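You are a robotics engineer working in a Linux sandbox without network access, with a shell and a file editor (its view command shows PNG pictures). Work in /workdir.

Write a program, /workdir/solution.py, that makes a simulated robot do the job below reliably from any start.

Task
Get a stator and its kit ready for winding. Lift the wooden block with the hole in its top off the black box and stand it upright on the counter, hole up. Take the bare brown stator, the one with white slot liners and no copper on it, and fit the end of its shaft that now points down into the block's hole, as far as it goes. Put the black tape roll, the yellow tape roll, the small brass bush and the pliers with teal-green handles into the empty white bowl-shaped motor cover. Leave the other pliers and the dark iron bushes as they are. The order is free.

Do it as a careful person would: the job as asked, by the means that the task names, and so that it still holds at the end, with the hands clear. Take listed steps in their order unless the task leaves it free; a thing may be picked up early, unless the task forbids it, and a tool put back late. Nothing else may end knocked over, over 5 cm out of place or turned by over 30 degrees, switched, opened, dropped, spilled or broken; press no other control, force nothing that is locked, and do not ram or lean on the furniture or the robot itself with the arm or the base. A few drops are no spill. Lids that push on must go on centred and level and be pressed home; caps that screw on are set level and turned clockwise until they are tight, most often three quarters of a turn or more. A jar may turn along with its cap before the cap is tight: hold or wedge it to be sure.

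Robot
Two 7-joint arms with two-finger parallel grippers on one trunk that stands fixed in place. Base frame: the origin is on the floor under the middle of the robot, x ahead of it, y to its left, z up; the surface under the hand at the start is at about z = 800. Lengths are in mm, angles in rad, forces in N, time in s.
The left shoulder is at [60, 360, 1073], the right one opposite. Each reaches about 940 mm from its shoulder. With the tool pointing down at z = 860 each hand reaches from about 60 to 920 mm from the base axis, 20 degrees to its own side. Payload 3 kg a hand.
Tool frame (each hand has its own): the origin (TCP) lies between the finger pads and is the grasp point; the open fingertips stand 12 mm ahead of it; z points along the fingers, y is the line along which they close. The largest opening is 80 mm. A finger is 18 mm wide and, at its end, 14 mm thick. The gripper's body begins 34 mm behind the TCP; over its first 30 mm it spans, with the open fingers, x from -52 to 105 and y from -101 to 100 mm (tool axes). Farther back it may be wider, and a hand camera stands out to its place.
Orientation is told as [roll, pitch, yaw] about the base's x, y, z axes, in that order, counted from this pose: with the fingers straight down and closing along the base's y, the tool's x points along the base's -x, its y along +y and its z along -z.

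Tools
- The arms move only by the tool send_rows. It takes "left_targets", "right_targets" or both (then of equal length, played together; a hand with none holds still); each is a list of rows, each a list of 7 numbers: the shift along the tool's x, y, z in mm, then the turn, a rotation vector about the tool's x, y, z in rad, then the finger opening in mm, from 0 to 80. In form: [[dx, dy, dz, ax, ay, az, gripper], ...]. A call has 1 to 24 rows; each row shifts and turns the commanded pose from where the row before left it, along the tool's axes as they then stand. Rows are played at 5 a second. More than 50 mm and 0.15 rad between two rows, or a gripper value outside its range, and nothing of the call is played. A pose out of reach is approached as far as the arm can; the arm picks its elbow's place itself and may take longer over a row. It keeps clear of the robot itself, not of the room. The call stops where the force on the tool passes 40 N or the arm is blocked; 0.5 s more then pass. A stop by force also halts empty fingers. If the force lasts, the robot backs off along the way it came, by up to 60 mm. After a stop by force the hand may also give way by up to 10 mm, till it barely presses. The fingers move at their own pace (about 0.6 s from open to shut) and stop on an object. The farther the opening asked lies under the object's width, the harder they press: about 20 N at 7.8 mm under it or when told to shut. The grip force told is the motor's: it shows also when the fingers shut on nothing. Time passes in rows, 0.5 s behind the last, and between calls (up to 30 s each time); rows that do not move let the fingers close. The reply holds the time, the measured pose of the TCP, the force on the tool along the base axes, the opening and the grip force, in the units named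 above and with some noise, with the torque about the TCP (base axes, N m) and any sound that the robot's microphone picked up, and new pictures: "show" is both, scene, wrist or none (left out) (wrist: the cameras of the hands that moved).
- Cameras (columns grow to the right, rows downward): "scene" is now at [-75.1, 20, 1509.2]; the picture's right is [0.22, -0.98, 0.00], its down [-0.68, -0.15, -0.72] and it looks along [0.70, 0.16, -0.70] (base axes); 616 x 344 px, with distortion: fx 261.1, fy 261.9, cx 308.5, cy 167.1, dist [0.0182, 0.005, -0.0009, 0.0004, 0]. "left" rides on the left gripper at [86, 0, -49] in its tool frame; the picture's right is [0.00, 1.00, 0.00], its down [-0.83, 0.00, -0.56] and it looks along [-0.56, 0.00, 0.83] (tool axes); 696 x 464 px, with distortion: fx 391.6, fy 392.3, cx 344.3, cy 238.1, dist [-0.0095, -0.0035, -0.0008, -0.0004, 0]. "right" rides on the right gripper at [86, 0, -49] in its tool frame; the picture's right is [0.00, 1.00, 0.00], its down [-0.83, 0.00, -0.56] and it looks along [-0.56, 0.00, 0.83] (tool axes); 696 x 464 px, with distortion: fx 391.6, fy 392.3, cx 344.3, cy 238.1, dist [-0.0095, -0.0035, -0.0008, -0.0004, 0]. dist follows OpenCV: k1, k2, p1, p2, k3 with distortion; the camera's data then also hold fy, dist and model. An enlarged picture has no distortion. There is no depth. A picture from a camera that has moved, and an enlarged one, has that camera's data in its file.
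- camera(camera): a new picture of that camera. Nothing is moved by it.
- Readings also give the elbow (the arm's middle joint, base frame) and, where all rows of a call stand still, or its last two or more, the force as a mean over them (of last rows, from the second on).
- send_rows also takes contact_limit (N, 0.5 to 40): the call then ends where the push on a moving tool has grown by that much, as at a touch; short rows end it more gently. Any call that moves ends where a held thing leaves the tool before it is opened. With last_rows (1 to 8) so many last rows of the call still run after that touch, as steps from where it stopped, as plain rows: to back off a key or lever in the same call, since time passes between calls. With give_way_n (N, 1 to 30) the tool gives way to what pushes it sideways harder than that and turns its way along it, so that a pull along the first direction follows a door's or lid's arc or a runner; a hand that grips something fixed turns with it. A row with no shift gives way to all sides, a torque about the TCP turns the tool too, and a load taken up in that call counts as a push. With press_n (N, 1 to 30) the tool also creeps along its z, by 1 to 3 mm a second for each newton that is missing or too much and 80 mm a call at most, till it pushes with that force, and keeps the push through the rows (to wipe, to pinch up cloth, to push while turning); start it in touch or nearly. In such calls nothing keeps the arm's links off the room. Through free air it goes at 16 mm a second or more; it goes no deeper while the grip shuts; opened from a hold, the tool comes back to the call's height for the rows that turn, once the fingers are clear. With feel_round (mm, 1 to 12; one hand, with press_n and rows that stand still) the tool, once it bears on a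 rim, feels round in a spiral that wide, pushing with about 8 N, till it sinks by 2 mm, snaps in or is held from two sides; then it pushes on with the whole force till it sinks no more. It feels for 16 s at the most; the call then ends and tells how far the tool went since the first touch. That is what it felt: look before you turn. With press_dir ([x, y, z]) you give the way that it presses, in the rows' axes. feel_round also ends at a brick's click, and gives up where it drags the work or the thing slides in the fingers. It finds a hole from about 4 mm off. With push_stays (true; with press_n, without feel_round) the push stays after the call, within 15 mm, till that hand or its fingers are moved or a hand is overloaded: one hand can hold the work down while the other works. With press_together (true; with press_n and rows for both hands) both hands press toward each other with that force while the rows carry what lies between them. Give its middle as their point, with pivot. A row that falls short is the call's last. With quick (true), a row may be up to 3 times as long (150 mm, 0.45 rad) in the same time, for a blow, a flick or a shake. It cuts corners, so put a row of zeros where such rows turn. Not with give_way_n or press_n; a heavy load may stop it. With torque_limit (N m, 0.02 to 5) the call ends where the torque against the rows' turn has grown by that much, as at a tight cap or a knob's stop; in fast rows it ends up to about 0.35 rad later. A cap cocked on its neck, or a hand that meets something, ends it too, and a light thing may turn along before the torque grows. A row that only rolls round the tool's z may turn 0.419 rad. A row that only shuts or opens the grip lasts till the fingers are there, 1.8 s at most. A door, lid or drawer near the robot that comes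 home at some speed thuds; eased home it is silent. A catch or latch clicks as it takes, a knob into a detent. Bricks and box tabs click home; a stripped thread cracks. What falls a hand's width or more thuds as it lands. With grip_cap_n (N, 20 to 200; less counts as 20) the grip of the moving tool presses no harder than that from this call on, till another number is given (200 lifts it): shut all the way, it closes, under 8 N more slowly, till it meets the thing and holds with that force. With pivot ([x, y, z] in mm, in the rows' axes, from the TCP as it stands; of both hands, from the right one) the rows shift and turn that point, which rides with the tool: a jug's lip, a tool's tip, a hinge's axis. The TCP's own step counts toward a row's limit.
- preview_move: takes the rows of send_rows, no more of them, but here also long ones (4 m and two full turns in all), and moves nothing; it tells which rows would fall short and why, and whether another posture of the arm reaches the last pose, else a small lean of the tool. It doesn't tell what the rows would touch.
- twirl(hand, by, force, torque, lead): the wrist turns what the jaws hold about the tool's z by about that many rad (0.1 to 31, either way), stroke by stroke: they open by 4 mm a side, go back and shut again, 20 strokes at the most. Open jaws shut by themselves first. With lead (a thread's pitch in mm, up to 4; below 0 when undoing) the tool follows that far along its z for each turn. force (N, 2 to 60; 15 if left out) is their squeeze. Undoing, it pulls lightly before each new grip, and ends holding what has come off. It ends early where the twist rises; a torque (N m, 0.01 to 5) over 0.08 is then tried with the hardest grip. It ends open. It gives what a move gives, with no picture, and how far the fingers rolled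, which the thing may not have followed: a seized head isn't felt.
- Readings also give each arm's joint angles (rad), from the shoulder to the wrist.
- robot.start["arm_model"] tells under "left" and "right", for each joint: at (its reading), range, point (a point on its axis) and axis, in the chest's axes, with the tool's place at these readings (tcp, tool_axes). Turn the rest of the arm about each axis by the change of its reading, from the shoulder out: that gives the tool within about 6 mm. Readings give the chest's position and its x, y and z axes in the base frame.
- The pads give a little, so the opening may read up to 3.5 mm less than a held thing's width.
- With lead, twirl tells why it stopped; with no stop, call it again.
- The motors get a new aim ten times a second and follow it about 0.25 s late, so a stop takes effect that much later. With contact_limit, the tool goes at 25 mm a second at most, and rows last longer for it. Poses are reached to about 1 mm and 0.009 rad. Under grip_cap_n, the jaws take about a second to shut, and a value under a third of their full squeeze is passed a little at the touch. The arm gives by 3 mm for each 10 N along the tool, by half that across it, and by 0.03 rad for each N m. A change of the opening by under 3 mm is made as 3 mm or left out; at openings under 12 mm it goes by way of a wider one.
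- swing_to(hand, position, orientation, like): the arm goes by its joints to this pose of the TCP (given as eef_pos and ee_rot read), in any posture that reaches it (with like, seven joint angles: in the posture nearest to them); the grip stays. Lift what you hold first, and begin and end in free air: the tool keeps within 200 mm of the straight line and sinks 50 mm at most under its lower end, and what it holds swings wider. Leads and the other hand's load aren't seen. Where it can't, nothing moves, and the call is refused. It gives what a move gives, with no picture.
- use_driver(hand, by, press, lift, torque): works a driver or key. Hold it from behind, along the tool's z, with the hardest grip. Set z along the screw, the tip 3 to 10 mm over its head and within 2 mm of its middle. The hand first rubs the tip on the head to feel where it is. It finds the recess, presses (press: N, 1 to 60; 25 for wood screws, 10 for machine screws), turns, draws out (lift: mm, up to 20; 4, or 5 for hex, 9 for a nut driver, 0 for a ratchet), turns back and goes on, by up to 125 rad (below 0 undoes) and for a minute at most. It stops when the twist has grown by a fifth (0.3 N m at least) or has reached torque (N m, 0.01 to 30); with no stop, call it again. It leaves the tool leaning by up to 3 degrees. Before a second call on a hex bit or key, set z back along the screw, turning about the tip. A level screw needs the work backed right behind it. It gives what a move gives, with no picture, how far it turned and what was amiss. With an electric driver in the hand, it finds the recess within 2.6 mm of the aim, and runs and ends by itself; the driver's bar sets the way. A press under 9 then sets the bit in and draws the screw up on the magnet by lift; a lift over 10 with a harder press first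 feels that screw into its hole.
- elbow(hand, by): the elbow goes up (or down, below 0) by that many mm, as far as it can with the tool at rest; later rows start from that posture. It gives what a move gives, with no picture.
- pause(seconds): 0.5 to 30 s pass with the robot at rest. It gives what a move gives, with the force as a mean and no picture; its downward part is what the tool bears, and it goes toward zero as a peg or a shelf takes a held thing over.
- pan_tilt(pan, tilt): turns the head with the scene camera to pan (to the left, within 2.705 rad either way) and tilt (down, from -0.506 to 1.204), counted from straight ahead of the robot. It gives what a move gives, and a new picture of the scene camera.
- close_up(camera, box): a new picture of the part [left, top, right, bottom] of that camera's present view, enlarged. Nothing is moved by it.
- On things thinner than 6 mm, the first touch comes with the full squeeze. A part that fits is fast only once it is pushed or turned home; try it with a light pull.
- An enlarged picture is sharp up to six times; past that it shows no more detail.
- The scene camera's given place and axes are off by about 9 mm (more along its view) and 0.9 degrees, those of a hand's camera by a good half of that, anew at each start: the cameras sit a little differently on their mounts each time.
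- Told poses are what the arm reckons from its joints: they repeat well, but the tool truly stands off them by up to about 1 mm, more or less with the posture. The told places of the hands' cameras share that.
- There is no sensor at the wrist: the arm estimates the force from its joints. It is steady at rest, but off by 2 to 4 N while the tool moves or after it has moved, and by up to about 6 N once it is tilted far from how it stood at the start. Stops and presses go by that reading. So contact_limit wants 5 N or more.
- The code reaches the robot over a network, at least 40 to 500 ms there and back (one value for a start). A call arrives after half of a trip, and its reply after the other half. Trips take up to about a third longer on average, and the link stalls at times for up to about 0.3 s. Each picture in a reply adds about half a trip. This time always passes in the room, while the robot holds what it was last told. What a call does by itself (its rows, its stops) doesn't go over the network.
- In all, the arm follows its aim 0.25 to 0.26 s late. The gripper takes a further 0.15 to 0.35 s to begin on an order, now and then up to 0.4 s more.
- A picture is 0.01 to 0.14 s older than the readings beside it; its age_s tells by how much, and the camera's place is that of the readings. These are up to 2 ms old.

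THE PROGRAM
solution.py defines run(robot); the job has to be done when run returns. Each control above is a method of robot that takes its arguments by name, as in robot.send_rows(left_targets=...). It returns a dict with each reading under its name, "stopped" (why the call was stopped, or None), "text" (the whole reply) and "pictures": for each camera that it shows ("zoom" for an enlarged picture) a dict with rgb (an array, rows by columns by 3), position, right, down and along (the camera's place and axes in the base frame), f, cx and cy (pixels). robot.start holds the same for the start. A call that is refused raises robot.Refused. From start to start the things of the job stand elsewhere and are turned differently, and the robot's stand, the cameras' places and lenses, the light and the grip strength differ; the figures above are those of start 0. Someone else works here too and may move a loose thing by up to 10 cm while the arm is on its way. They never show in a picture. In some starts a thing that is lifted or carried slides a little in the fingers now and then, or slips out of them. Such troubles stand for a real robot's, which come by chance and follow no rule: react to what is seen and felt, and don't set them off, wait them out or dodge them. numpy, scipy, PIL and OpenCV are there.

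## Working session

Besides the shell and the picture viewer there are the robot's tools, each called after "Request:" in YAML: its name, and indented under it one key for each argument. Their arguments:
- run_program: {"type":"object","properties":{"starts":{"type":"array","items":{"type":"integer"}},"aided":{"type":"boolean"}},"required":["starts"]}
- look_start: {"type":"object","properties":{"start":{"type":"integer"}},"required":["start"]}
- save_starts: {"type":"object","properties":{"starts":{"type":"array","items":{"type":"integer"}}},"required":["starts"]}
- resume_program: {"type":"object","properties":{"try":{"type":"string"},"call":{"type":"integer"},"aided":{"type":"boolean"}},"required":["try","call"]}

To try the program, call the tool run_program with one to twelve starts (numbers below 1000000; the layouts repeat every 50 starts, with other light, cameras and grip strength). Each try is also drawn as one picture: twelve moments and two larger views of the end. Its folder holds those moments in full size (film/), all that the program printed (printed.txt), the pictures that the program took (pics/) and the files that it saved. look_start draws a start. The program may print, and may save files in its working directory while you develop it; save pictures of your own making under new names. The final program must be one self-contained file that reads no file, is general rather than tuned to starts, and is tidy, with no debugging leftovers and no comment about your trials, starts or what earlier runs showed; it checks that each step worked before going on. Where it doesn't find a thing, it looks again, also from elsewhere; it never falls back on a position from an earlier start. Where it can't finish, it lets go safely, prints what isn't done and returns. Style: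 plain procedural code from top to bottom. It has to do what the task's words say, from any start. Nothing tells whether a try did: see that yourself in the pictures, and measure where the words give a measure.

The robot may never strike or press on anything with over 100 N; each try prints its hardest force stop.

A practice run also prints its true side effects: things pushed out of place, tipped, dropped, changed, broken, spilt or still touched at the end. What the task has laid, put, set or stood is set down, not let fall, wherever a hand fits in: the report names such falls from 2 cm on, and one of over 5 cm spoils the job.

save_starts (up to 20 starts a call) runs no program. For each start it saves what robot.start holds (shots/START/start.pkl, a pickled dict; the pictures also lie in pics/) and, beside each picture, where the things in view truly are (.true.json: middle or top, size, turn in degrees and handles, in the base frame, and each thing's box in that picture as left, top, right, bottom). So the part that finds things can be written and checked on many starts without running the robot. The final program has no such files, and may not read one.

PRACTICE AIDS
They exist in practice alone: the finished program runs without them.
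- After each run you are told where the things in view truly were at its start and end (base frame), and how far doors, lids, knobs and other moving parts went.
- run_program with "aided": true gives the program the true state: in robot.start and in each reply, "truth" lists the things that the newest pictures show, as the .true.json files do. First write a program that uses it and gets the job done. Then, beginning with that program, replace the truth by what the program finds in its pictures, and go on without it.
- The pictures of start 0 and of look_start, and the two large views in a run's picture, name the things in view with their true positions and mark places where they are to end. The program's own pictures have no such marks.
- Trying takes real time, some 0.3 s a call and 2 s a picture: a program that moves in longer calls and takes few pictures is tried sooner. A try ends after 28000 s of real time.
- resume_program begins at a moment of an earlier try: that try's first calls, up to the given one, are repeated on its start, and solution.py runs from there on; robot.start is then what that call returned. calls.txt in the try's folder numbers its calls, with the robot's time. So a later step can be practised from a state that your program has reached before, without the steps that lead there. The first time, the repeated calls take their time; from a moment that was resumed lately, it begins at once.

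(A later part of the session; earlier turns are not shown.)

```bash
cd /workdir && cat src/60_job.py
```

```text
# ---------------------------------------------------------------- taking hold and letting go

def finger_opening(name, thing):
    return min(GRIPS[name][0] + RIVET * max(thing.get("spread", 0) - 0.03, 0), 80)


def grasp_pose(name, thing, yaw, pitch):
    """The tool's pose on the thing. For the block and the pliers, yaw counts from their own."""
    position, axes = thing["at"] - 9 * UP, tool_axes(yaw, pitch)
    if name == "stator":
        return thing["at"] + (SHAFT_ABOVE - 29) * thing["axis"], turn(lean_of(thing["axis"])) @ axes
    if name == "block":
        axes = tool_axes(thing["yaw"] + yaw)
        return position + np.sign(pitch) * axes[:, 1] * (BLOCK_HALF[1] + HOLE_RADIUS) / 2, axes
    if name == "black tape":
        position -= axes[:, 1] * BERTHS[name][1]
    if name == "pliers":
        lie = attitude(thing["yaw"], thing["pitch"] * ramp(thing["at"][2] - COUNTER, 15, 35), 0.15 * thing["roll"])
        position, axes = thing["at"] + 36 * ramp(thing["spread"], 0.2, 0.4) * lie[:, 0], lie @ axes
    tip = np.abs(axes[2]) @ [9, finger_opening(name, thing) / 2 + 14, FINGERTIP]
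    return at_height(position, max(position[2], COUNTER + tip + (0 if name == "pliers" else 2))), axes


def tried_before(pose):
    return sum(apart(position, pose[0]) < 15 and np.trace(axes.T @ pose[1]) > 2.7 for position, axes in BLOCKED)


def plan_grasp(name):
    """The crowding, hand, yaw and pitch of the easiest way to take the thing."""
    thing = THINGS[name]
    yaws = (0.0, np.pi) if "yaw" in thing else np.arange(-np.pi, np.pi, np.pi / 12)
    pitches = {"block": (-0.01, 0.01), "stator": (0.0,)}.get(name, (0.0, -0.15, 0.15, -0.3, 0.3))
    points, tops = hand_points(finger_opening(name, thing)), margins(name)
    line_of_sight = np.linspace(0.2, 1, 15)[:, None] * (CAMERA_PLACE - [0, 0, 55])
    plans = []
    for hand in SIDE:
        onward = 0.0
        if name in KIT:
            onward = 0.003 * apart(THINGS["cover"]["at"], SHOULDER[hand])
        if name == "stator":
            onward = strain(hand, THINGS["block"]["at"] + 160 * UP, tool_axes(easy_yaw(hand, THINGS["block"]["at"])))
        for yaw, pitch in itertools.product(yaws, pitches):
            pose = grasp_pose(name, thing, yaw, pitch)
            cost = onward + strain(hand, *pose) / 2 + strain(hand, *shifted(pose, 130 * UP)) / 2
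            cost += 3 * abs(pitch) + (name == "pliers") * (5 * (yaw > 0) + 25 * abs(pitch)) + 3 * tried_before(pose)
            if np.isfinite(cost):
                tight = crowding(pose, points, tops)
                hidden = sinking(pose[0] + line_of_sight @ pose[1].T, tops[1]).max() > 0
                plans.append((cost + tight + hidden, tight, hand, yaw, pitch))
    return min(plans)[1:] if plans else None


def same_place(name, thing, seen):
    """Whether the thing still lies as it did; if so, the closer look is counted in."""
    if not seen or apart(seen["at"], thing["at"]) > 8:
        return False
    if "yaw" in thing:
        sides = 2 if name == "block" else 1
        change = wrapped(sides * (seen["yaw"] - thing["yaw"])) / sides
        if abs(change) > 0.15:
            return False
        thing["yaw"] += change / 2
    thing["at"] = (thing["at"] + seen["at"]) / 2
    return thing.get("axis", UP) @ seen.get("axis", UP) > 0.995


def grip(robot, hand, name, pose):
    """Go down to the pose and shut the fingers; tells whether they hold something of the right width."""
    _, least, most = GRIPS[name]
    return feel_to(robot, hand, pose, 7) < 8 and least < set_fingers(robot, hand, 0) < most


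def grip_flat(robot, hand, pliers, yaw, pitch):
    """Draw pliers off what one of their handles lies on, if there is room, and grip them anew, lying flat."""
    if abs(pliers["roll"]) < 0.15 or pliers["at"][2] > COUNTER + 22:
        return True
    aside = -np.sign(pliers["roll"]) * 35 * heading(pliers["yaw"] + np.pi / 2)
    flat = dict(pliers, at=at_height(pliers["at"] + aside, COUNTER + HANDLE_RADIUS), pitch=0, roll=0, spread=0)
    pose, top = grasp_pose("pliers", flat, yaw, pitch), heights("pliers", 0)
    points = np.vstack([pose[0] + hand_points(GRIPS["pliers"][0]) @ pose[1].T, flat["at"] + NOSE * heading(flat["yaw"])])
    if sinking(points, top).max() > MAP_STEP + 1:
        return True
    held = tool_pose(hand)
    move(robot, hand, [shifted(held, 2 * UP), shifted(held, 2 * UP + aside)], step=10)
    pliers.update(flat)
    set_fingers(robot, hand, GRIPS["pliers"][0])
    return grip(robot, hand, "pliers", shifted(pose, -0.5 * UP))


def take(robot, name):
    """Come down on the thing, looking twice on the way, and grip it. Returns the hand, or None."""
    thing = locate(robot, name)
    plan = thing and plan_grasp(name)
    if not plan:
        return None
    _, hand, yaw, pitch = plan
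    opening, back = finger_opening(name, thing), thing.get("axis", UP)
    OPENING[hand] = 80.0
    above = shifted(grasp_pose(name, thing, yaw, pitch), 130 * back)
    travel(robot, hand, above)
    for distance in (55.0, 45.0 if name == "stator" else 28.0):
        if not same_place(name, thing, find_again(look(robot, hand), name, thing)) and not thing.get("unmoved"):
            break
        OPENING[hand] = opening
        pose = grasp_pose(name, thing, yaw, pitch)
        move(robot, hand, [shifted(pose, distance * back)], step=25)
    else:
        if settle(robot, hand, shifted(pose, distance * back)) and grip(robot, hand, name, pose):
            if name != "pliers" or grip_flat(robot, hand, thing, yaw, pitch):
                return hand
        set_fingers(robot, hand, opening)
        BLOCKED.append(pose)
    move(robot, hand, [shifted(tool_pose(hand), 40 * back), above])
    remember(name, None)
    return None


def in_hand(hand, points):
    position, axes = tool_pose(hand)
    return (np.asarray(points) - position) @ axes


def let_go(robot, hand, opening):
    set_fingers(robot, hand, opening)
    pose = tool_pose(hand)
    move(robot, hand, [shifted(pose, -way * pose[1][:, 2]) for way in (8, 20, 40, 110)])


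def put_back(robot, hand, name, home, load, tipping=()):
    """Set the thing down where it was taken. If it has left the fingers, it is to be looked for under them."""
    if holds(hand):
        travel(robot, hand, shifted(home, 30 * UP), load)
    if holds(hand):
        feel_to(robot, hand, home, 14)
        move(robot, hand, [shifted(pose, tool_pose(hand)[0] - home[0]) for pose in tipping])
    else:
        print(f"The {name} slipped out of the fingers.")
    LAST_SEEN[name] = tool_pose(hand)[0]
    let_go(robot, hand, GRIPS[name][0])


# ---------------------------------------------------------------- the kit

def plan_berth(hand, name, middle, lie):
    """The best pose in which to let go inside the cover; middle and lie place the thing in the tool's axes."""
    cover = THINGS["cover"]["at"]
    points, tops = hand_points(GRIPS[name][2]), margins("cover")
    rim = relief("cover", THINGS["cover"])
    tilts = (0.42, 0.3, 0.52, 0.2) if name == "pliers" else (0.0, -0.15, 0.15, -0.3, 0.3, 0.45)
    plans = []
    for yaw, tilt in itertools.product(np.arange(-np.pi, np.pi, np.pi / 18), tilts):
        axes = attitude(yaw, tilt) @ lie.T
        if name == "pliers":
            place = cover + 8 * UP + heading(yaw) * (47 - NOSE * np.cos(tilt))
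            cost = 6 * abs(tilt - 0.42) + 1 - np.cos(yaw - ROOM.get("nose", yaw))
        else:
            angle, out = BERTHS[name]
            wanted = heading(ROOM["nose"] + angle)
            way = axes[:, 1] if name == "black tape" else heading(yaw) * np.sign(heading(yaw) @ wanted + 1e-6)
            place = at_height(cover + out * way, COUNTER + 32)
            cost = 2 * np.arccos(-axes[2, 2].clip(-1)) + abs(tilt) + 2 * (1 - way @ wanted)
        pose = place - axes @ middle, axes
        cost += strain(hand, *pose) / 2 + strain(hand, *shifted(pose, 80 * UP)) / 2 + 5 * tried_before(pose)
        if np.isfinite(cost):
            cost += 0.2 * max(sinking(pose[0] + points @ axes.T, rim).max(), 0)
            plans.append((cost + crowding(pose, points, tops) / 2, pose))
    return min(plans, key=lambda plan: plan[0])[1] if plans else None


def lookouts_over(hand, berth):
    """Poses near the berth, one over the other, from which the hand's camera sees the cover."""
    cover, yaw = THINGS["cover"]["at"], coordinates(hand, *berth)[5]
    poses = []
    for rise, ahead in ((60, 5), (190, 70)):
        position = at_height((berth[0] + cover) / 2 + ahead * heading(yaw), cover[2] + rise)
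        poses.append(within_reach(hand, position, tool_axes(yaw)))
    return poses


def let_go_in_cover(robot, hand, name):
    """Open bit by bit while rising. The black roll has a finger in its hole: feel that it doesn't hang there."""
    pose, gap = tool_pose(hand), max(NOW[hand + "_finger_gap"], GRIPS[name][1])
    for extra in (7, 10, 13):
        set_fingers(robot, hand, gap + extra)
        move(robot, hand, [shifted(pose, 6 * UP)])
        set_fingers(robot, hand, gap + extra + 8)
        move(robot, hand, [shifted(pose, 32 * UP)], step=10)
        if name != "black tape" or set_fingers(robot, hand, 0) < 4:
            break
        feel_to(robot, hand, pose, 6)
    let_go(robot, hand, gap + 18)


def lies_in_cover(robot, hand, name, place):
    """Whether the thing that was let go at this place is inside the cover."""
    cover = remember("cover", find([look(robot, hand)], "cover", around(THINGS["cover"]["at"], 110)))
    cover = cover or locate(robot, "cover")
    LAST_SEEN[name] = place
    if cover and name == "pliers":
        pliers = locate(robot, name)
        if not pliers:
            return False
        place = pliers["at"] + attitude(pliers["yaw"], pliers["pitch"])[:, 0] * (NOSE + HANDLE_LINE[0, 0]) / 2
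    return bool(cover) and apart(place, cover["at"]) < 50 and place[2] < cover["at"][2] + 5


def put_away(robot, name):
    """Put one thing of the kit into the cover; tells whether it is there."""
    if not locate(robot, "cover"):
        return False
    if "nose" not in ROOM:
        hand = min(SIDE, key=lambda h: apart(SHOULDER[h], LAST_SEEN.get("pliers", THINGS["cover"]["at"])))
        berth = plan_berth(hand, "pliers", np.zeros(3), FINGERS_DOWN)
        ROOM["nose"] = bearing(THINGS["cover"]["at"] - berth[0]) if berth else 0.0
    hand = take(robot, name)
    if not hand:
        return False
    thing, home = THINGS.pop(name), tool_pose(hand)
    if name == "pliers":
        lie = attitude(thing["yaw"], thing["pitch"], thing["roll"] / 2)
        centre, underside = thing["at"], box_points((HANDLE_LINE[0, 0], NOSE), (-26, 26), (-14,))
    else:
        outer, height = RINGS[name][1:]
        lie = attitude(coordinates(hand, *home)[5])
        centre, underside = thing["at"] - height / 2 * UP, box_points((-outer, outer), (-outer, outer), (-height,))
    load, middle = in_hand(hand, centre + underside @ lie.T), in_hand(hand, centre)
    for _ in range(4):
        cover = THINGS["cover"]["at"]
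        berth = holds(hand) and plan_berth(hand, name, middle, home[1].T @ lie)
        if not berth or not spot_with_load(robot, hand, "cover", lookouts_over(hand, berth), load):
            break
        if apart(THINGS["cover"]["at"], cover) > 8:
            continue
        berth = shifted(berth, THINGS["cover"]["at"] - cover)
        if not move(robot, hand, [shifted(berth, 42 * UP)], step=25):
            if feel_to(robot, hand, shifted(berth, -12 * UP), 6) < 42:
                position, axes = tool_pose(hand)
                let_go_in_cover(robot, hand, name)
                return lies_in_cover(robot, hand, name, position + axes @ middle)
        BLOCKED.append(berth)
    put_back(robot, hand, name, home, load)
    return False


# ---------------------------------------------------------------- the block

def plan_stand(hand, block):
    """Where to stand the held block: on bare counter, well away from its edges and from all else."""
    def room(mask):
        return cv2.distanceTransform(mask.astype(np.uint8), cv2.DIST_L2, 5) * MAP_CELL

    needed = [relief(name, thing) > 0 for name, thing in THINGS.items() if name != "box"]
    clear = room(ROOM["bare"] & (heights(None, 0.0) <= MAP_STEP))
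    aside = room(~np.any(needed + [np.zeros(clear.shape)], 0))
    position, axes = tool_pose(hand)
    plans = []
    for spin in (0.0, np.pi / 2, -np.pi / 2, np.pi / 4, -np.pi / 4):
        footprint = box_points(*[(-half, half) for half in BLOCK_HALF[:2]], (0,), 4) @ attitude(block["yaw"] + spin).T
        kernel = (stencil(footprint[:, :2], 1.0, MAP_CELL) > 0).astype(np.uint8)
        least = cv2.erode(clear, kernel, borderValue=0)
        score = np.minimum(least, 40) + 0.25 * np.minimum(cv2.erode(aside, kernel), 110) - 4 * abs(spin)
        score -= 0.02 * np.linalg.norm(ROOM["grid"] - block["at"], axis=2)
        best, spot = peak(np.where(least > 8, score, -np.inf), ROOM["grid"])
        pose = spot + 2 * BLOCK_HALF[2] * UP + attitude(spin) @ (position - block["at"]), attitude(spin) @ axes
        plans.append((best - 3 * strain(hand, *pose), pose))
    best, pose = max(plans, key=lambda plan: plan[0])
    return pose if np.isfinite(best) else None


def stand_block(robot):
    """Lift the block with one finger in its hole and one on its side, and stand it on the counter."""
    block = locate(robot, "block")
    if not block or on_counter(block):
        return bool(block)
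    hand = take(robot, "block")
    if not hand:
        return False
    block, home = THINGS.pop("block"), tool_pose(hand)
    underside = box_points(*[(-half, half) for half in BLOCK_HALF[:2]], (-2 * BLOCK_HALF[2],))
    load = in_hand(hand, block["at"] + underside @ attitude(block["yaw"]).T)
    goal = plan_stand(hand, block)
    if goal and travel(robot, hand, shifted(goal, 22 * UP), load) and holds(hand):
        if feel_to(robot, hand, shifted(goal, -6 * UP), 14) < 24:
            let_go(robot, hand, GRIPS["block"][0])
            LAST_SEEN["block"] = goal[0]
            block = remember("block", find([look(robot, hand)], "block", around(goal[0], 40)))
            return bool(block) and on_counter(block)
    put_back(robot, hand, "block", home, load)
    return False


# ---------------------------------------------------------------- the stator

def upright_stator(view, near):
    """The stator where it hangs or stands about upright, the middle of its upper face at or under that point."""
    places = np.concatenate([level_grid(*around(near, 13), near[2] + dz, 2.5).reshape(-1, 3) for dz in (4, -4, -12, -20)])
    stator = fit_stator([view], places, [np.zeros(3)])
    return stator if stator["score"] > LEAST_SCORE["stator"] else None


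def seen_seated(robot, hand, block):
    """The stator, if the hand's camera shows its shaft so far in the hole that its core rests on the block."""
    stator = upright_stator(look(robot, hand), block["at"] + (CORE_THICKNESS + 12) * UP)
    if stator and apart(stator["at"], block["at"]) < HOLE_RADIUS and stator["axis"][2] > 0.99:
        if abs(stator["at"][2] - block["at"][2] - CORE_THICKNESS) < 5:
            return stator
    return None


def lookouts_beside(hand, toward, hang):
    """Poses on one side of the block from which the camera sees its hole past the hanging stator."""
    hole = THINGS["block"]["at"]
    way, middle = bearing(toward - hole), easy_yaw(hand, hole)
    yaw = middle + min((wrapped(way + side * 1.3 - middle) for side in (-1, 1)), key=abs)
    return [(hole + (hang + 40) * UP + out * heading(way), tool_axes(yaw)) for out in (145, 205, 85)]


def seat_stator(robot):
    """Take the stator by its upper shaft, raise it on its lower end, and sink that into the hole as far as it goes."""
    hand = locate(robot, "block") and take(robot, "stator")
    if not hand:
        return False
    stator, (position, axes) = THINGS.pop("stator"), tool_pose(hand)
    end = stator["at"] - SHAFT_BELOW * stator["axis"]
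    face = in_hand(hand, stator["at"])
    swings = [turn(-share * lean_of(stator["axis"])) for share in np.linspace(0, 1, 11)]
    raising = [(end + swing @ (position - end), swing @ axes) for swing in swings]
    core = box_points((-CORE_RADIUS, CORE_RADIUS), (-CORE_RADIUS, CORE_RADIUS), (0, CORE_THICKNESS + 10))
    load = face + np.vstack([core[np.hypot(*core.T[:2]) < CORE_RADIUS + 3], [0, 0, SHAFT_BELOW + 15]])
    move(robot, hand, raising[1:])
    for _ in range(4):
        lookouts = lookouts_beside(hand, end, face[2] + SHAFT_BELOW)
        view = holds(hand) and spot_with_load(robot, hand, "block", lookouts, load)
        held = view and upright_stator(view, view["tool"][0] + view["tool"][1] @ face)
        if not held:
            break
        block, face = THINGS["block"], in_hand(hand, held["at"])
        axes = turn(-lean_of(held["axis"])) @ tool_pose(hand)[1]
        mouth = block["at"] + SHAFT_BELOW * UP - axes @ face, axes
        move(robot, hand, [shifted(mouth, 25 * UP)], step=20)
        if holds(hand) and settle(robot, hand, shifted(mouth, 25 * UP)):
            feel_to(robot, hand, shifted(mouth, -SHAFT_BELOW * UP), 14)
            if seen_seated(robot, hand, block):
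                let_go(robot, hand, GRIPS["stator"][0])
                LAST_SEEN["stator"] = block["at"]
                return bool(remember("stator", seen_seated(robot, hand, block)))
        if holds(hand):
            move(robot, hand, [shifted(mouth, 40 * UP)], step=15)
    put_back(robot, hand, "stator", raising[-1], load, raising[-2::-1])
    return False


# ---------------------------------------------------------------- the job

def do_step(robot, name):
    """Try one step until it has worked, or until its thing is nowhere to be found."""
    for _ in range(7):
        if stand_block(robot) if name == "block" else seat_stator(robot) if name == "stator" else put_away(robot, name):
            return True
        if name not in LAST_SEEN or (name in KIT and "cover" not in LAST_SEEN):
            break
    return False


def run(robot):
    for store in (NOW, ROOM, THINGS, LAST_SEEN, BLOCKED):
        store.clear()
    note(robot.start)
    for hand in SIDE:
        OPENING[hand], MOUNT[hand] = 80.0, np.zeros(6)
    survey(robot)
    done = set()
    early = [name for name in BERTHS if name in THINGS and "cover" in THINGS and (plan_grasp(name) or [9])[0] < 2.5]
    for name in (*early, "block", "stator", *KIT):
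        if name not in done and (name != "stator" or "block" in done) and do_step(robot, name):
            done.add(name)
    for hand in SIDE:
        park(robot, hand)
    missing = [name for name in ("block", "stator", *KIT) if name not in done]
    print("Not done: " + ", ".join(missing) if missing else "All done.")
```

```bash
cd /workdir && cat src/20_camera.py src/30_find.py
```

```text
# ---------------------------------------------------------------- pictures

def camera_pose(view):
    mount = MOUNT[view["hand"]]
    return view["eye"] + view["axes"] @ mount[:3], view["axes"] @ turn(mount[3:])


def project(view, points):
    eye, axes = camera_pose(view)
    seen = (points - eye) @ axes
    depth = np.maximum(seen[..., 2], 1.0)
    x, y = np.clip(seen[..., 0] / depth, -2, 2), np.clip(seen[..., 1] / depth, -2, 2)
    k1, k2, p1, p2 = view["dist"][:4]
    r = x * x + y * y
    bulge = 1 + k1 * r + k2 * r * r
    bent = np.stack([x * bulge + 2 * p1 * x * y + p2 * (r + 2 * x * x),
                     y * bulge + 2 * p2 * x * y + p1 * (r + 2 * y * y)], -1)
    return (bent * view["focal"] + view["centre"]).astype(np.float32)


def warp(view, layer, grid):
    """A layer of the picture as it falls on a grid of points."""
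    return cv2.remap(view[layer], project(view, grid), None, cv2.INTER_LINEAR)


def level_grid(low, high, z, cell):
    x, y = np.meshgrid(np.arange(low[0], high[0], cell), np.arange(low[1], high[1], cell), indexing="ij")
    return np.stack([x, y, np.full(x.shape, z)], -1).astype(float)


def make_view(hand, picture, tool, opening):
    return {"hand": hand, "tool": tool, "opening": opening, "rgb": np.asarray(picture["rgb"]),
            "eye": np.array(picture["position"], float),
            "axes": np.array([picture["right"], picture["down"], picture["along"]], float).T,
            "focal": np.array([picture["f"], picture.get("fy", picture["f"])]),
            "centre": np.array([picture["cx"], picture["cy"]]),
            "dist": picture.get("dist", np.zeros(5))}


def past_fingers(view):
    """1 where the picture shows the room, 0 where it shows the fingers."""
    position, axes = view["tool"]
    mask = np.ones(view["rgb"].shape[:2], np.float32)
    for side in (-1, 1):
        corners = np.array([[x, side * (view["opening"] / 2 + y), z] for x in (-11, 12)
                            for y, z in ((-2, 11), (16, 11), (16, -7), (30, -25), (-2, -30))])
        for part in (corners[[0, 1, 4, 5, 6, 9, 2, 7]], corners[[2, 3, 4, 7, 8, 9]]):
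            outline = cv2.convexHull(project(view, position + part @ axes.T))
            cv2.fillConvexPoly(mask, outline.astype(np.int32), 0)
    return mask


def finger_marks(views):
    """Where the outer front corner of each pad is seen, as directions in the camera's axes."""
    position, axes = views[0]["tool"]
    eye, camera_axes = camera_pose(views[0])
    y, z = np.meshgrid(np.arange(-8, 8.01, 0.1), np.arange(-8, 8.01, 0.1), indexing="ij")
    marks = []
    for side in (-1, 1):
        grid = position + ((PAD_CORNER + np.stack([0 * y, y, z], -1)) * [1, side, 1]) @ axes.T
        pixels = project(views[0], grid)
        strips = np.array([cv2.remap(v["rgb"].mean(2), pixels, None, cv2.INTER_CUBIC) for v in views])
        across = ndimage.gaussian_filter1d(strips[:, :, :40].mean((0, 2)), 4, order=1)
        i = 40 + np.argmax(across[40:-40])
        along = np.abs(ndimage.gaussian_filter1d(strips[:, i - 40:i + 30], 4, axis=2, order=1))
        j = 40 + np.argmax(np.sqrt(along).mean((0, 1))[40:-40])
        marks.append(unit((grid[i, j] - eye) @ camera_axes))
    return np.array(marks)


def shared_features(views):
    """Pairs of views and, for each pair, the directions in which both see the same spot."""
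    grid = level_grid(*WORK_AREA, COUNTER + 20, 1.0)
    sift = cv2.SIFT_create(1500, contrastThreshold=0.02)
    features = []
    for view in views:
        view["room"] = past_fingers(view)
        grey = cv2.cvtColor(warp(view, "rgb", grid), cv2.COLOR_RGB2GRAY)
        mask = cv2.erode((warp(view, "room", grid) > 0.99).astype(np.uint8), np.ones((15, 15)))
        upright = {k.pt: cv2.KeyPoint(*k.pt, k.size, 0, k.response, k.octave)
                   for k in sift.detect(grey, mask) if k.size < 14}
        keys, looks = sift.compute(grey, list(upright.values()))
        spots = np.array([grid[0, 0] + [k.pt[1] - 0.25, k.pt[0] - 0.25, 0] for k in keys])
        features.append((spots, looks))
    pairs, directions = [], []
    for i, j in itertools.combinations(range(len(views)), 2):
        (spots_i, looks_i), (spots_j, looks_j) = features[i], features[j]
        (eye_i, axes_i), (eye_j, axes_j) = camera_pose(views[i]), camera_pose(views[j])
        if min(len(spots_i), len(spots_j)) < 2 or np.linalg.norm(eye_i - eye_j) < 60:
            continue
        for best, second in cv2.BFMatcher().knnMatch(looks_i, looks_j, 2):
            a, b = spots_i[best.queryIdx], spots_j[best.trainIdx]
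            if best.distance < 0.75 * second.distance and apart(a, b) < 150:
                pairs.append((i, j))
                directions.append((unit((a - eye_i) @ axes_i), unit((b - eye_j) @ axes_j)))
    return np.array(pairs, int).reshape(-1, 2), np.array(directions).reshape(-1, 2, 3)


def calibrate(views):
    """Find how each camera sits on its mount: rays to one spot must meet, and the pads lie where they do."""
    pairs, directions = shared_features(views)
    spread = np.array([3, 3, 3, 0.006, 0.006, 0.006])
    own = {hand: [view for view in views if view["hand"] == hand] for hand in SIDE}
    marks = {}

    def misses(x):
        MOUNT.update(zip(SIDE, x.reshape(2, 6) * spread))
        eyes, axes = map(np.array, zip(*[camera_pose(view) for view in views]))
        rays = np.einsum("mkab,mkb->mka", axes[pairs], directions)
        normal = np.cross(rays[:, 0], rays[:, 1])
        gaps = np.sum(normal * (eyes[pairs[:, 1]] - eyes[pairs[:, 0]]), 1) / np.linalg.norm(normal, axis=1)
        parts = [gaps / np.sqrt(1 + (gaps / tolerance) ** 2), x]
        for hand, seen in marks.items():
            position, tool = own[hand][0]["tool"]
            eye, camera_axes = camera_pose(own[hand][0])
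            corners = position + (PAD_CORNER * [[1, -1, 1], [1, 1, 1]]) @ tool.T
            parts.append(12 * np.cross((corners - eye) @ camera_axes, seen).ravel())
        return np.concatenate(parts)

    x = np.zeros(12)
    for tolerance in (8.0, 3.0, 1.5, 1.2):
        x = least_squares(misses, x, max_nfev=20).x
        misses(x)
        marks = {hand: finger_marks(own[hand]) for hand in SIDE if own[hand] and tolerance < 5}
# ---------------------------------------------------------------- finding the things

def ramp(value, zero, one):
    return np.clip((value - zero) / (one - zero), 0, 1)


def disc(radius):
    size = 2 * int(round(radius)) + 1
    return cv2.getStructuringElement(cv2.MORPH_ELLIPSE, (size, size))


def add_layers(view):
    """For each pixel, how well its colour suits each thing, from 0 to 1."""
    view["room"] = past_fingers(view)
    view["log"] = np.log(cv2.GaussianBlur(view["rgb"].astype(np.float32), (0, 0), 0.7) + 8)
    r, g, b = cv2.split(view["log"])
    red, warm = r - g, g - b
    light = g - np.percentile(g, 60)
    grey = ramp(np.abs(red - 0.03), 0.15, 0.09) * ramp(np.abs(warm - 0.02), 0.17, 0.11)
    reddish = ramp(red - 0.9 * warm, 0.03, 0.07) * ramp(red, 0.1, 0.14) * ramp(red, 0.7, 0.6)
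    usual = np.average(g, weights=reddish * (warm < 0.15) + 1e-4)
    view["counter"] = reddish * ramp(g - usual - 7 * np.maximum(warm - 0.1, 0), 0.4, 0.3)
    view["black tape"] = grey * ramp(light, 0.25, -0.05)
    view["yellow tape"] = ramp(warm, 0.3, 0.45) * ramp(np.abs(red - 0.04), 0.16, 0.1)
    view["bush"] = ramp(warm - red, 0.02, 0.1) * ramp(warm, 0.55, 0.42) * ramp(red, -0.05, 0.0)
    view["cover"] = ramp(np.abs(red - 0.01), 0.12, 0.07) * ramp(warm, 0.17, 0.11) * ramp(light, -0.1, 0.15)
    view["block"] = ramp(red, 0.04, 0.1) * ramp(red - warm, 0.2, 0.12) * ramp(light, -0.6, -0.3)
    view["pliers"] = ramp(red, -0.1, -0.4) * ramp(warm, 0.3, 0.2) * ramp(warm, -0.15, -0.05) * ramp(light, -1.2, -0.8)
    thin = cv2.morphologyEx(b, cv2.MORPH_TOPHAT, disc(6))
    view["stator"] = ramp(thin, 0.15, 0.9) * ramp(np.abs(red), 0.16, 0.07) * ramp(light, 0.0, 0.4)


def ring_points(radius, step):
    angles = np.linspace(0, 2 * np.pi, int(2 * np.pi * radius / step) + 1, endpoint=False)
    return radius * np.c_[np.cos(angles), np.sin(angles)], angles


def stencil(points, weights, cell):
    """A filter kernel that takes the weighted mean over the points."""
    half = int(np.abs(points).max() / cell) + 1
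    kernel = np.zeros((2 * half + 1, 2 * half + 1), np.float32)
    np.add.at(kernel, tuple(np.rint(points / cell).astype(int).T + half), weights)
    return kernel / len(points)


def plan_view(views, layer, grid):
    """Means over the views on a level grid: colour match, edge direction (a doubled angle), brightness, sight."""
    cell = grid[1, 0, 0] - grid[0, 0, 0]
    total = np.zeros((5, *grid.shape[:2]), np.float32)
    for view in views:
        pixels = project(view, grid)
        room, colour, log = (cv2.remap(view[k], pixels, None, cv2.INTER_LINEAR) for k in ("room", layer, "log"))
        room = cv2.erode(np.floor(room + 0.01), np.ones((5, 5)))
        dx, dy = np.gradient(cv2.GaussianBlur(log, (0, 0), 0.7), cell, axis=(0, 1))
        power = (dx * dx + dy * dy).sum(2)
        power = cv2.dilate(power, np.ones((5, 5))) / 2 + power / 2 + 0.002
        total += room * np.array([colour, (dx * dx - dy * dy).sum(2) / power,
                                  (2 * dx * dy).sum(2) / power, log[..., 1] - 4.5, room])
    return total / np.maximum(total[4], 1 + 0.08 * (len(views) - 1))


def outline_match(plan, points, normals, cell):
    return (cv2.filter2D(plan[1], -1, stencil(points, np.cos(2 * normals), cell), borderType=0)
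            + cv2.filter2D(plan[2], -1, stencil(points, np.sin(2 * normals), cell), borderType=0))


def ring_mean(layer, radii, cell):
    points = np.vstack([ring_points(radius, cell / 2)[0] for radius in radii])
    return cv2.filter2D(layer, -1, stencil(points, 1.0, cell), borderType=0)


def peak(score, grid):
    index = np.unravel_index(np.argmax(score), score.shape)
    return float(score[index]), grid[index]


def around(point, reach):
    return np.asarray(point[:2]) - reach, np.asarray(point[:2]) + reach


def find_ring(views, name, area):
    """A tape roll, the bush or the cover, by the two circles and the colour of its top face."""
    inner, outer, height = RINGS[name]
    for cell in (1.5, 0.5):
        grid = level_grid(np.subtract(area[0], outer), np.add(area[1], outer), COUNTER + height, cell)
        plan = plan_view(views, name, grid)
        hole, rim = (np.maximum(outline_match(plan, *ring_points(r, cell / 2), cell), 0) for r in (inner, outer))
        score = np.sqrt(hole * rim) * ring_mean(plan[0], np.linspace(inner + 1.5, outer - 1.5, 3), cell)
        if name == "cover":
            score /= np.maximum(ring_mean(plan[4], (inner, outer), cell), 0.6) ** 2
        if name == "bush":
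            score *= ramp(ring_mean(plan[3], (10,), cell) - ring_mean(plan[3], (2, 5), cell), 0.1, 0.5)
        best, place = peak(cv2.GaussianBlur(score, (0, 0), 0.5 / cell), grid)
        area = around(place, 6)
    return {"score": best, "at": place}


def block_outline(yaw, step):
    points, normals = [], []
    for quarter in range(4):
        out, along = np.roll(BLOCK_HALF[:2], quarter)
        angle = yaw + quarter * np.pi / 2
        for shift in np.arange(-along + 2, along - 2, step):
            points.append((heading(angle) * out + heading(angle + np.pi / 2) * shift)[:2])
            normals.append(angle)
    return np.array(points), np.array(normals)


def find_block(views, name, area):
    """The block, on the box or on the counter, by the dark hole and the outline of its top."""
    found = []
    for top in (COUNTER + 2 * BLOCK_HALF[2], COUNTER + 2 * BLOCK_HALF[2] + BOX_HEIGHT):
        window = area
        for cell in (1.5, 0.5):
            grid = level_grid(np.subtract(window[0], 105), np.add(window[1], 105), top, cell)
            plan = plan_view(views, name, grid)
            sight = np.maximum(ring_mean(plan[4], (20, 35, 50), cell), 0.4)
            wood = ring_mean(plan[0], (20, 35, 50), cell) / sight - 0.5 * ring_mean(plan[0], (4, 8), cell)
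            score = outline_match(plan, *ring_points(HOLE_RADIUS, cell / 2), cell) * np.maximum(wood, 0)
            hole, place = peak(cv2.GaussianBlur(score, (0, 0), 0.5 / cell), grid)
            window = around(place, 0)
        edges = ndimage.gaussian_filter(plan[1] + 1j * plan[2], 1.5)
        yaws, sides = np.arange(0, np.pi, 0.006), []
        points, normals = block_outline(0.0, 2.0)
        for yaw in yaws:
            spots = (points @ turn(UP * yaw)[:2, :2].T + place[:2] - grid[0, 0, :2]) / cell
            match = ndimage.map_coordinates(edges, spots.T, order=1) * np.exp(-2j * (normals + yaw))
            sides.append(match.real.mean() / max(ndimage.map_coordinates(plan[4], spots.T, order=0).mean(), 0.2))
        found.append({"score": np.sqrt(max(hole * max(sides), 0)), "at": place, "yaw": yaws[np.argmax(sides)]})
    return max(found, key=lambda block: block["score"])


def pixel_values(layer, pixels, outside=0.0):
    flat = pixels.reshape(-1, 2)
    return ndimage.map_coordinates(layer, flat.T[::-1], order=1, cval=outside).reshape(pixels.shape[:-1])


def handle_points(inset, spread, widen=0.0):
    x = np.linspace(HANDLE_LINE[0, 0] + inset, HANDLE_LINE[-1, 0] - inset, 24)
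    half = np.c_[x - RIVET, np.interp(x, *HANDLE_LINE.T) + widen, 0 * x] @ attitude(spread / 2) + [RIVET, 0, 0]
    half[:, 0] -= half[0, 0] - x[0]
    return np.vstack([half, half * [1, -1, 1]])


def fit_pliers(views, guess, trust):
    """Fit the handles into the teal patches; trust is how firmly the guess's height, tilt and spread are kept."""
    first = np.r_[guess["at"], [30 * guess[angle] for angle in PLIERS_ANGLES]]

    def middle_line(x):
        return x[:3] + handle_points(HANDLE_RADIUS - 2, x[6] / 30) @ attitude(*x[3:6] / 30).T

    shown = []
    for view in views:
        sight = pixel_values(view["room"], project(view, middle_line(first))) > 0.5
        if sight.mean() > 0.6:
            eye, axes = camera_pose(view)
            scale = (first[:3] - eye) @ axes[:, 2] / view["focal"][0]
            mask = cv2.morphologyEx((view["pliers"] > 0.5).astype(np.uint8), cv2.MORPH_CLOSE, disc(3 / scale))
            inside, outside = (cv2.distanceTransform(m, cv2.DIST_L2, 0) for m in (mask, 1 - mask))
            shown.append((view, sight, cv2.GaussianBlur(np.clip((inside - outside) * scale, -20, 20), (0, 0), 1.5 / scale)))
    if not shown:
        return {"score": 0.0}

    def depths(x):
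        line = middle_line(x)
        return [pixel_values(depth, project(view, line[sight])) for view, sight, depth in shown]

    def misfit(x):
        sunk = max(COUNTER + HANDLE_RADIUS - middle_line(x)[:, 2].min(), 0)
        misses = np.log1p((HANDLE_RADIUS + 1 - np.concatenate(depths(x))) ** 2 / 25).sum()
        return misses + trust * np.sum((x - first)[[2, 4, 5, 6]] ** 2) + 0.1 * sunk ** 2

    bounds = [(None, None)] * 4 + [(-21, 21), (-25, 25), (0, 18)]
    x = minimize(misfit, first, method="L-BFGS-B", bounds=bounds, options={"eps": 0.02, "maxiter": 40}).x
    return {"score": float(np.median([ramp(depth, 0, 5).mean() for depth in depths(x)])) ** 2, "at": x[:3],
            **dict(zip(PLIERS_ANGLES, x[3:] / 30))}


def find_pliers(views, name, area):
    """The teal pliers by the curves of their handles; "at" is midway between these at their widest."""
    cell, found = 2.0, [{"score": 0.0}]
    for spread, height in itertools.product((0.0, 0.25, 0.5), (12, 40, 70)):
        grid = level_grid(np.subtract(area[0], 60), np.add(area[1], 60), COUNTER + height, cell)
        teal = plan_view(views, name, grid)[0]
        points = np.vstack([handle_points(0, spread, widen) for widen in (-3, 0, 3, -11, 11)])
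        weights = np.repeat([1, 1, 1, -0.5, -0.5], len(points) // 5)
        matches = []
        for yaw in np.arange(-np.pi, np.pi, 0.13):
            kernel = stencil((points @ attitude(yaw).T)[:, :2], weights, cell)
            matches.append((*peak(cv2.filter2D(teal, -1, kernel, borderType=0), grid), yaw))
        match, place, yaw = max(matches, key=lambda m: m[0])
        for roll in (-0.2, 0.2) if match > 0.1 else ():
            found.append(fit_pliers(views, {"at": place, "yaw": yaw, "pitch": 0, "roll": roll, "spread": spread}, 0.001))
        best = max(found, key=lambda pliers: pliers["score"])
        if best["score"] > 0.85:
            break
    return best


def liner_points(spin):
    outline = np.array([[r, side * w, 0] for r, w in LINER for side in (-1, 1)])
    return np.vstack([outline @ turn(UP * (spin + 2 * np.pi * i / LINERS)).T for i in range(LINERS)])


def fit_stator(views, places, leans):
    """Of these poses, take the one where the liners show their rhythm best, and refine it."""
    angles = np.linspace(0, 2 * np.pi, 4 * LINERS, endpoint=False)
    circle = np.array([[heading(a) * r for r in (35, 42, 49)] for a in angles])
    spots = places[:, None, None, None] + np.array([circle @ turn(lean).T for lean in leans])
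    blurred = [cv2.GaussianBlur(view["stator"], (0, 0), 1.2) for view in views]
    seen = sum(pixel_values(layer, project(view, spots)).mean(-1) for view, layer in zip(views, blurred))
    rhythm = seen @ np.exp(1j * LINERS * angles)
    i, j = np.unravel_index(np.argmax(np.abs(rhythm)), rhythm.shape)
    liners, gaps = (liner_points((np.angle(rhythm[i, j]) + shift) / LINERS) for shift in (0, np.pi))

    def whiteness(x, points):
        spots = places[i] + x[:3] + points @ (turn(x[3:] / 40) @ turn(leans[j])).T
        return np.array([pixel_values(layer, project(view, spots)).mean() for view, layer in zip(views, blurred)])

    x = minimize(lambda x: -100 * whiteness(x, liners).mean(), np.zeros(6), method="BFGS",
                 options={"eps": 0.02, "maxiter": 40}).x
    return {"score": float(np.max(whiteness(x, liners) - whiteness(x, gaps))), "at": places[i] + x[:3],
            "axis": turn(x[3:] / 40) @ turn(leans[j]) @ UP}


def find_stator(views, name, area):
    """The bare stator as it lies on its rim and shaft; "at" is the middle of the core's upper face."""
    cell = 2.0
    grid = level_grid(np.subtract(area[0], 70), np.add(area[1], 70), COUNTER + 58, cell)
    white = plan_view(views, name, grid)[0]
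    score = ring_mean(white, (34, 39, 44), cell) - 1.5 * ring_mean(white, (18, 62, 68), cell)
    leans = [heading(a) * STATOR_LEAN for a in np.arange(0, 2 * np.pi, np.pi / 12)]
    found = []
    for _ in range(4):
        place = peak(score, grid)[1]
        score[np.linalg.norm(grid - place, axis=2) < 25] = -1
        found.append(fit_stator(views, level_grid(*around(place, 13), place[2], 2.5).reshape(-1, 3), leans))
    return max(found, key=lambda stator: stator["score"])


def find(views, name, area):
    finder = {"block": find_block, "pliers": find_pliers, "stator": find_stator}.get(name, find_ring)
    thing = finder(views, name, area)
    return thing if thing["score"] > LEAST_SCORE[name] else None


def find_again(view, name, thing):
    """The thing in one close picture, about where and as it was last found."""
    if name == "pliers":
        seen = fit_pliers([view], thing, 0.3)
    elif name == "stator":
        places = level_grid(*around(thing["at"], 8), thing["at"][2], 2.0).reshape(-1, 3)
        seen = fit_stator([view], places, [lean_of(thing["axis"])])
    else:
        return find([view], name, around(thing["at"], 30))
    return seen if seen["score"] > LEAST_SCORE[name] else None
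```

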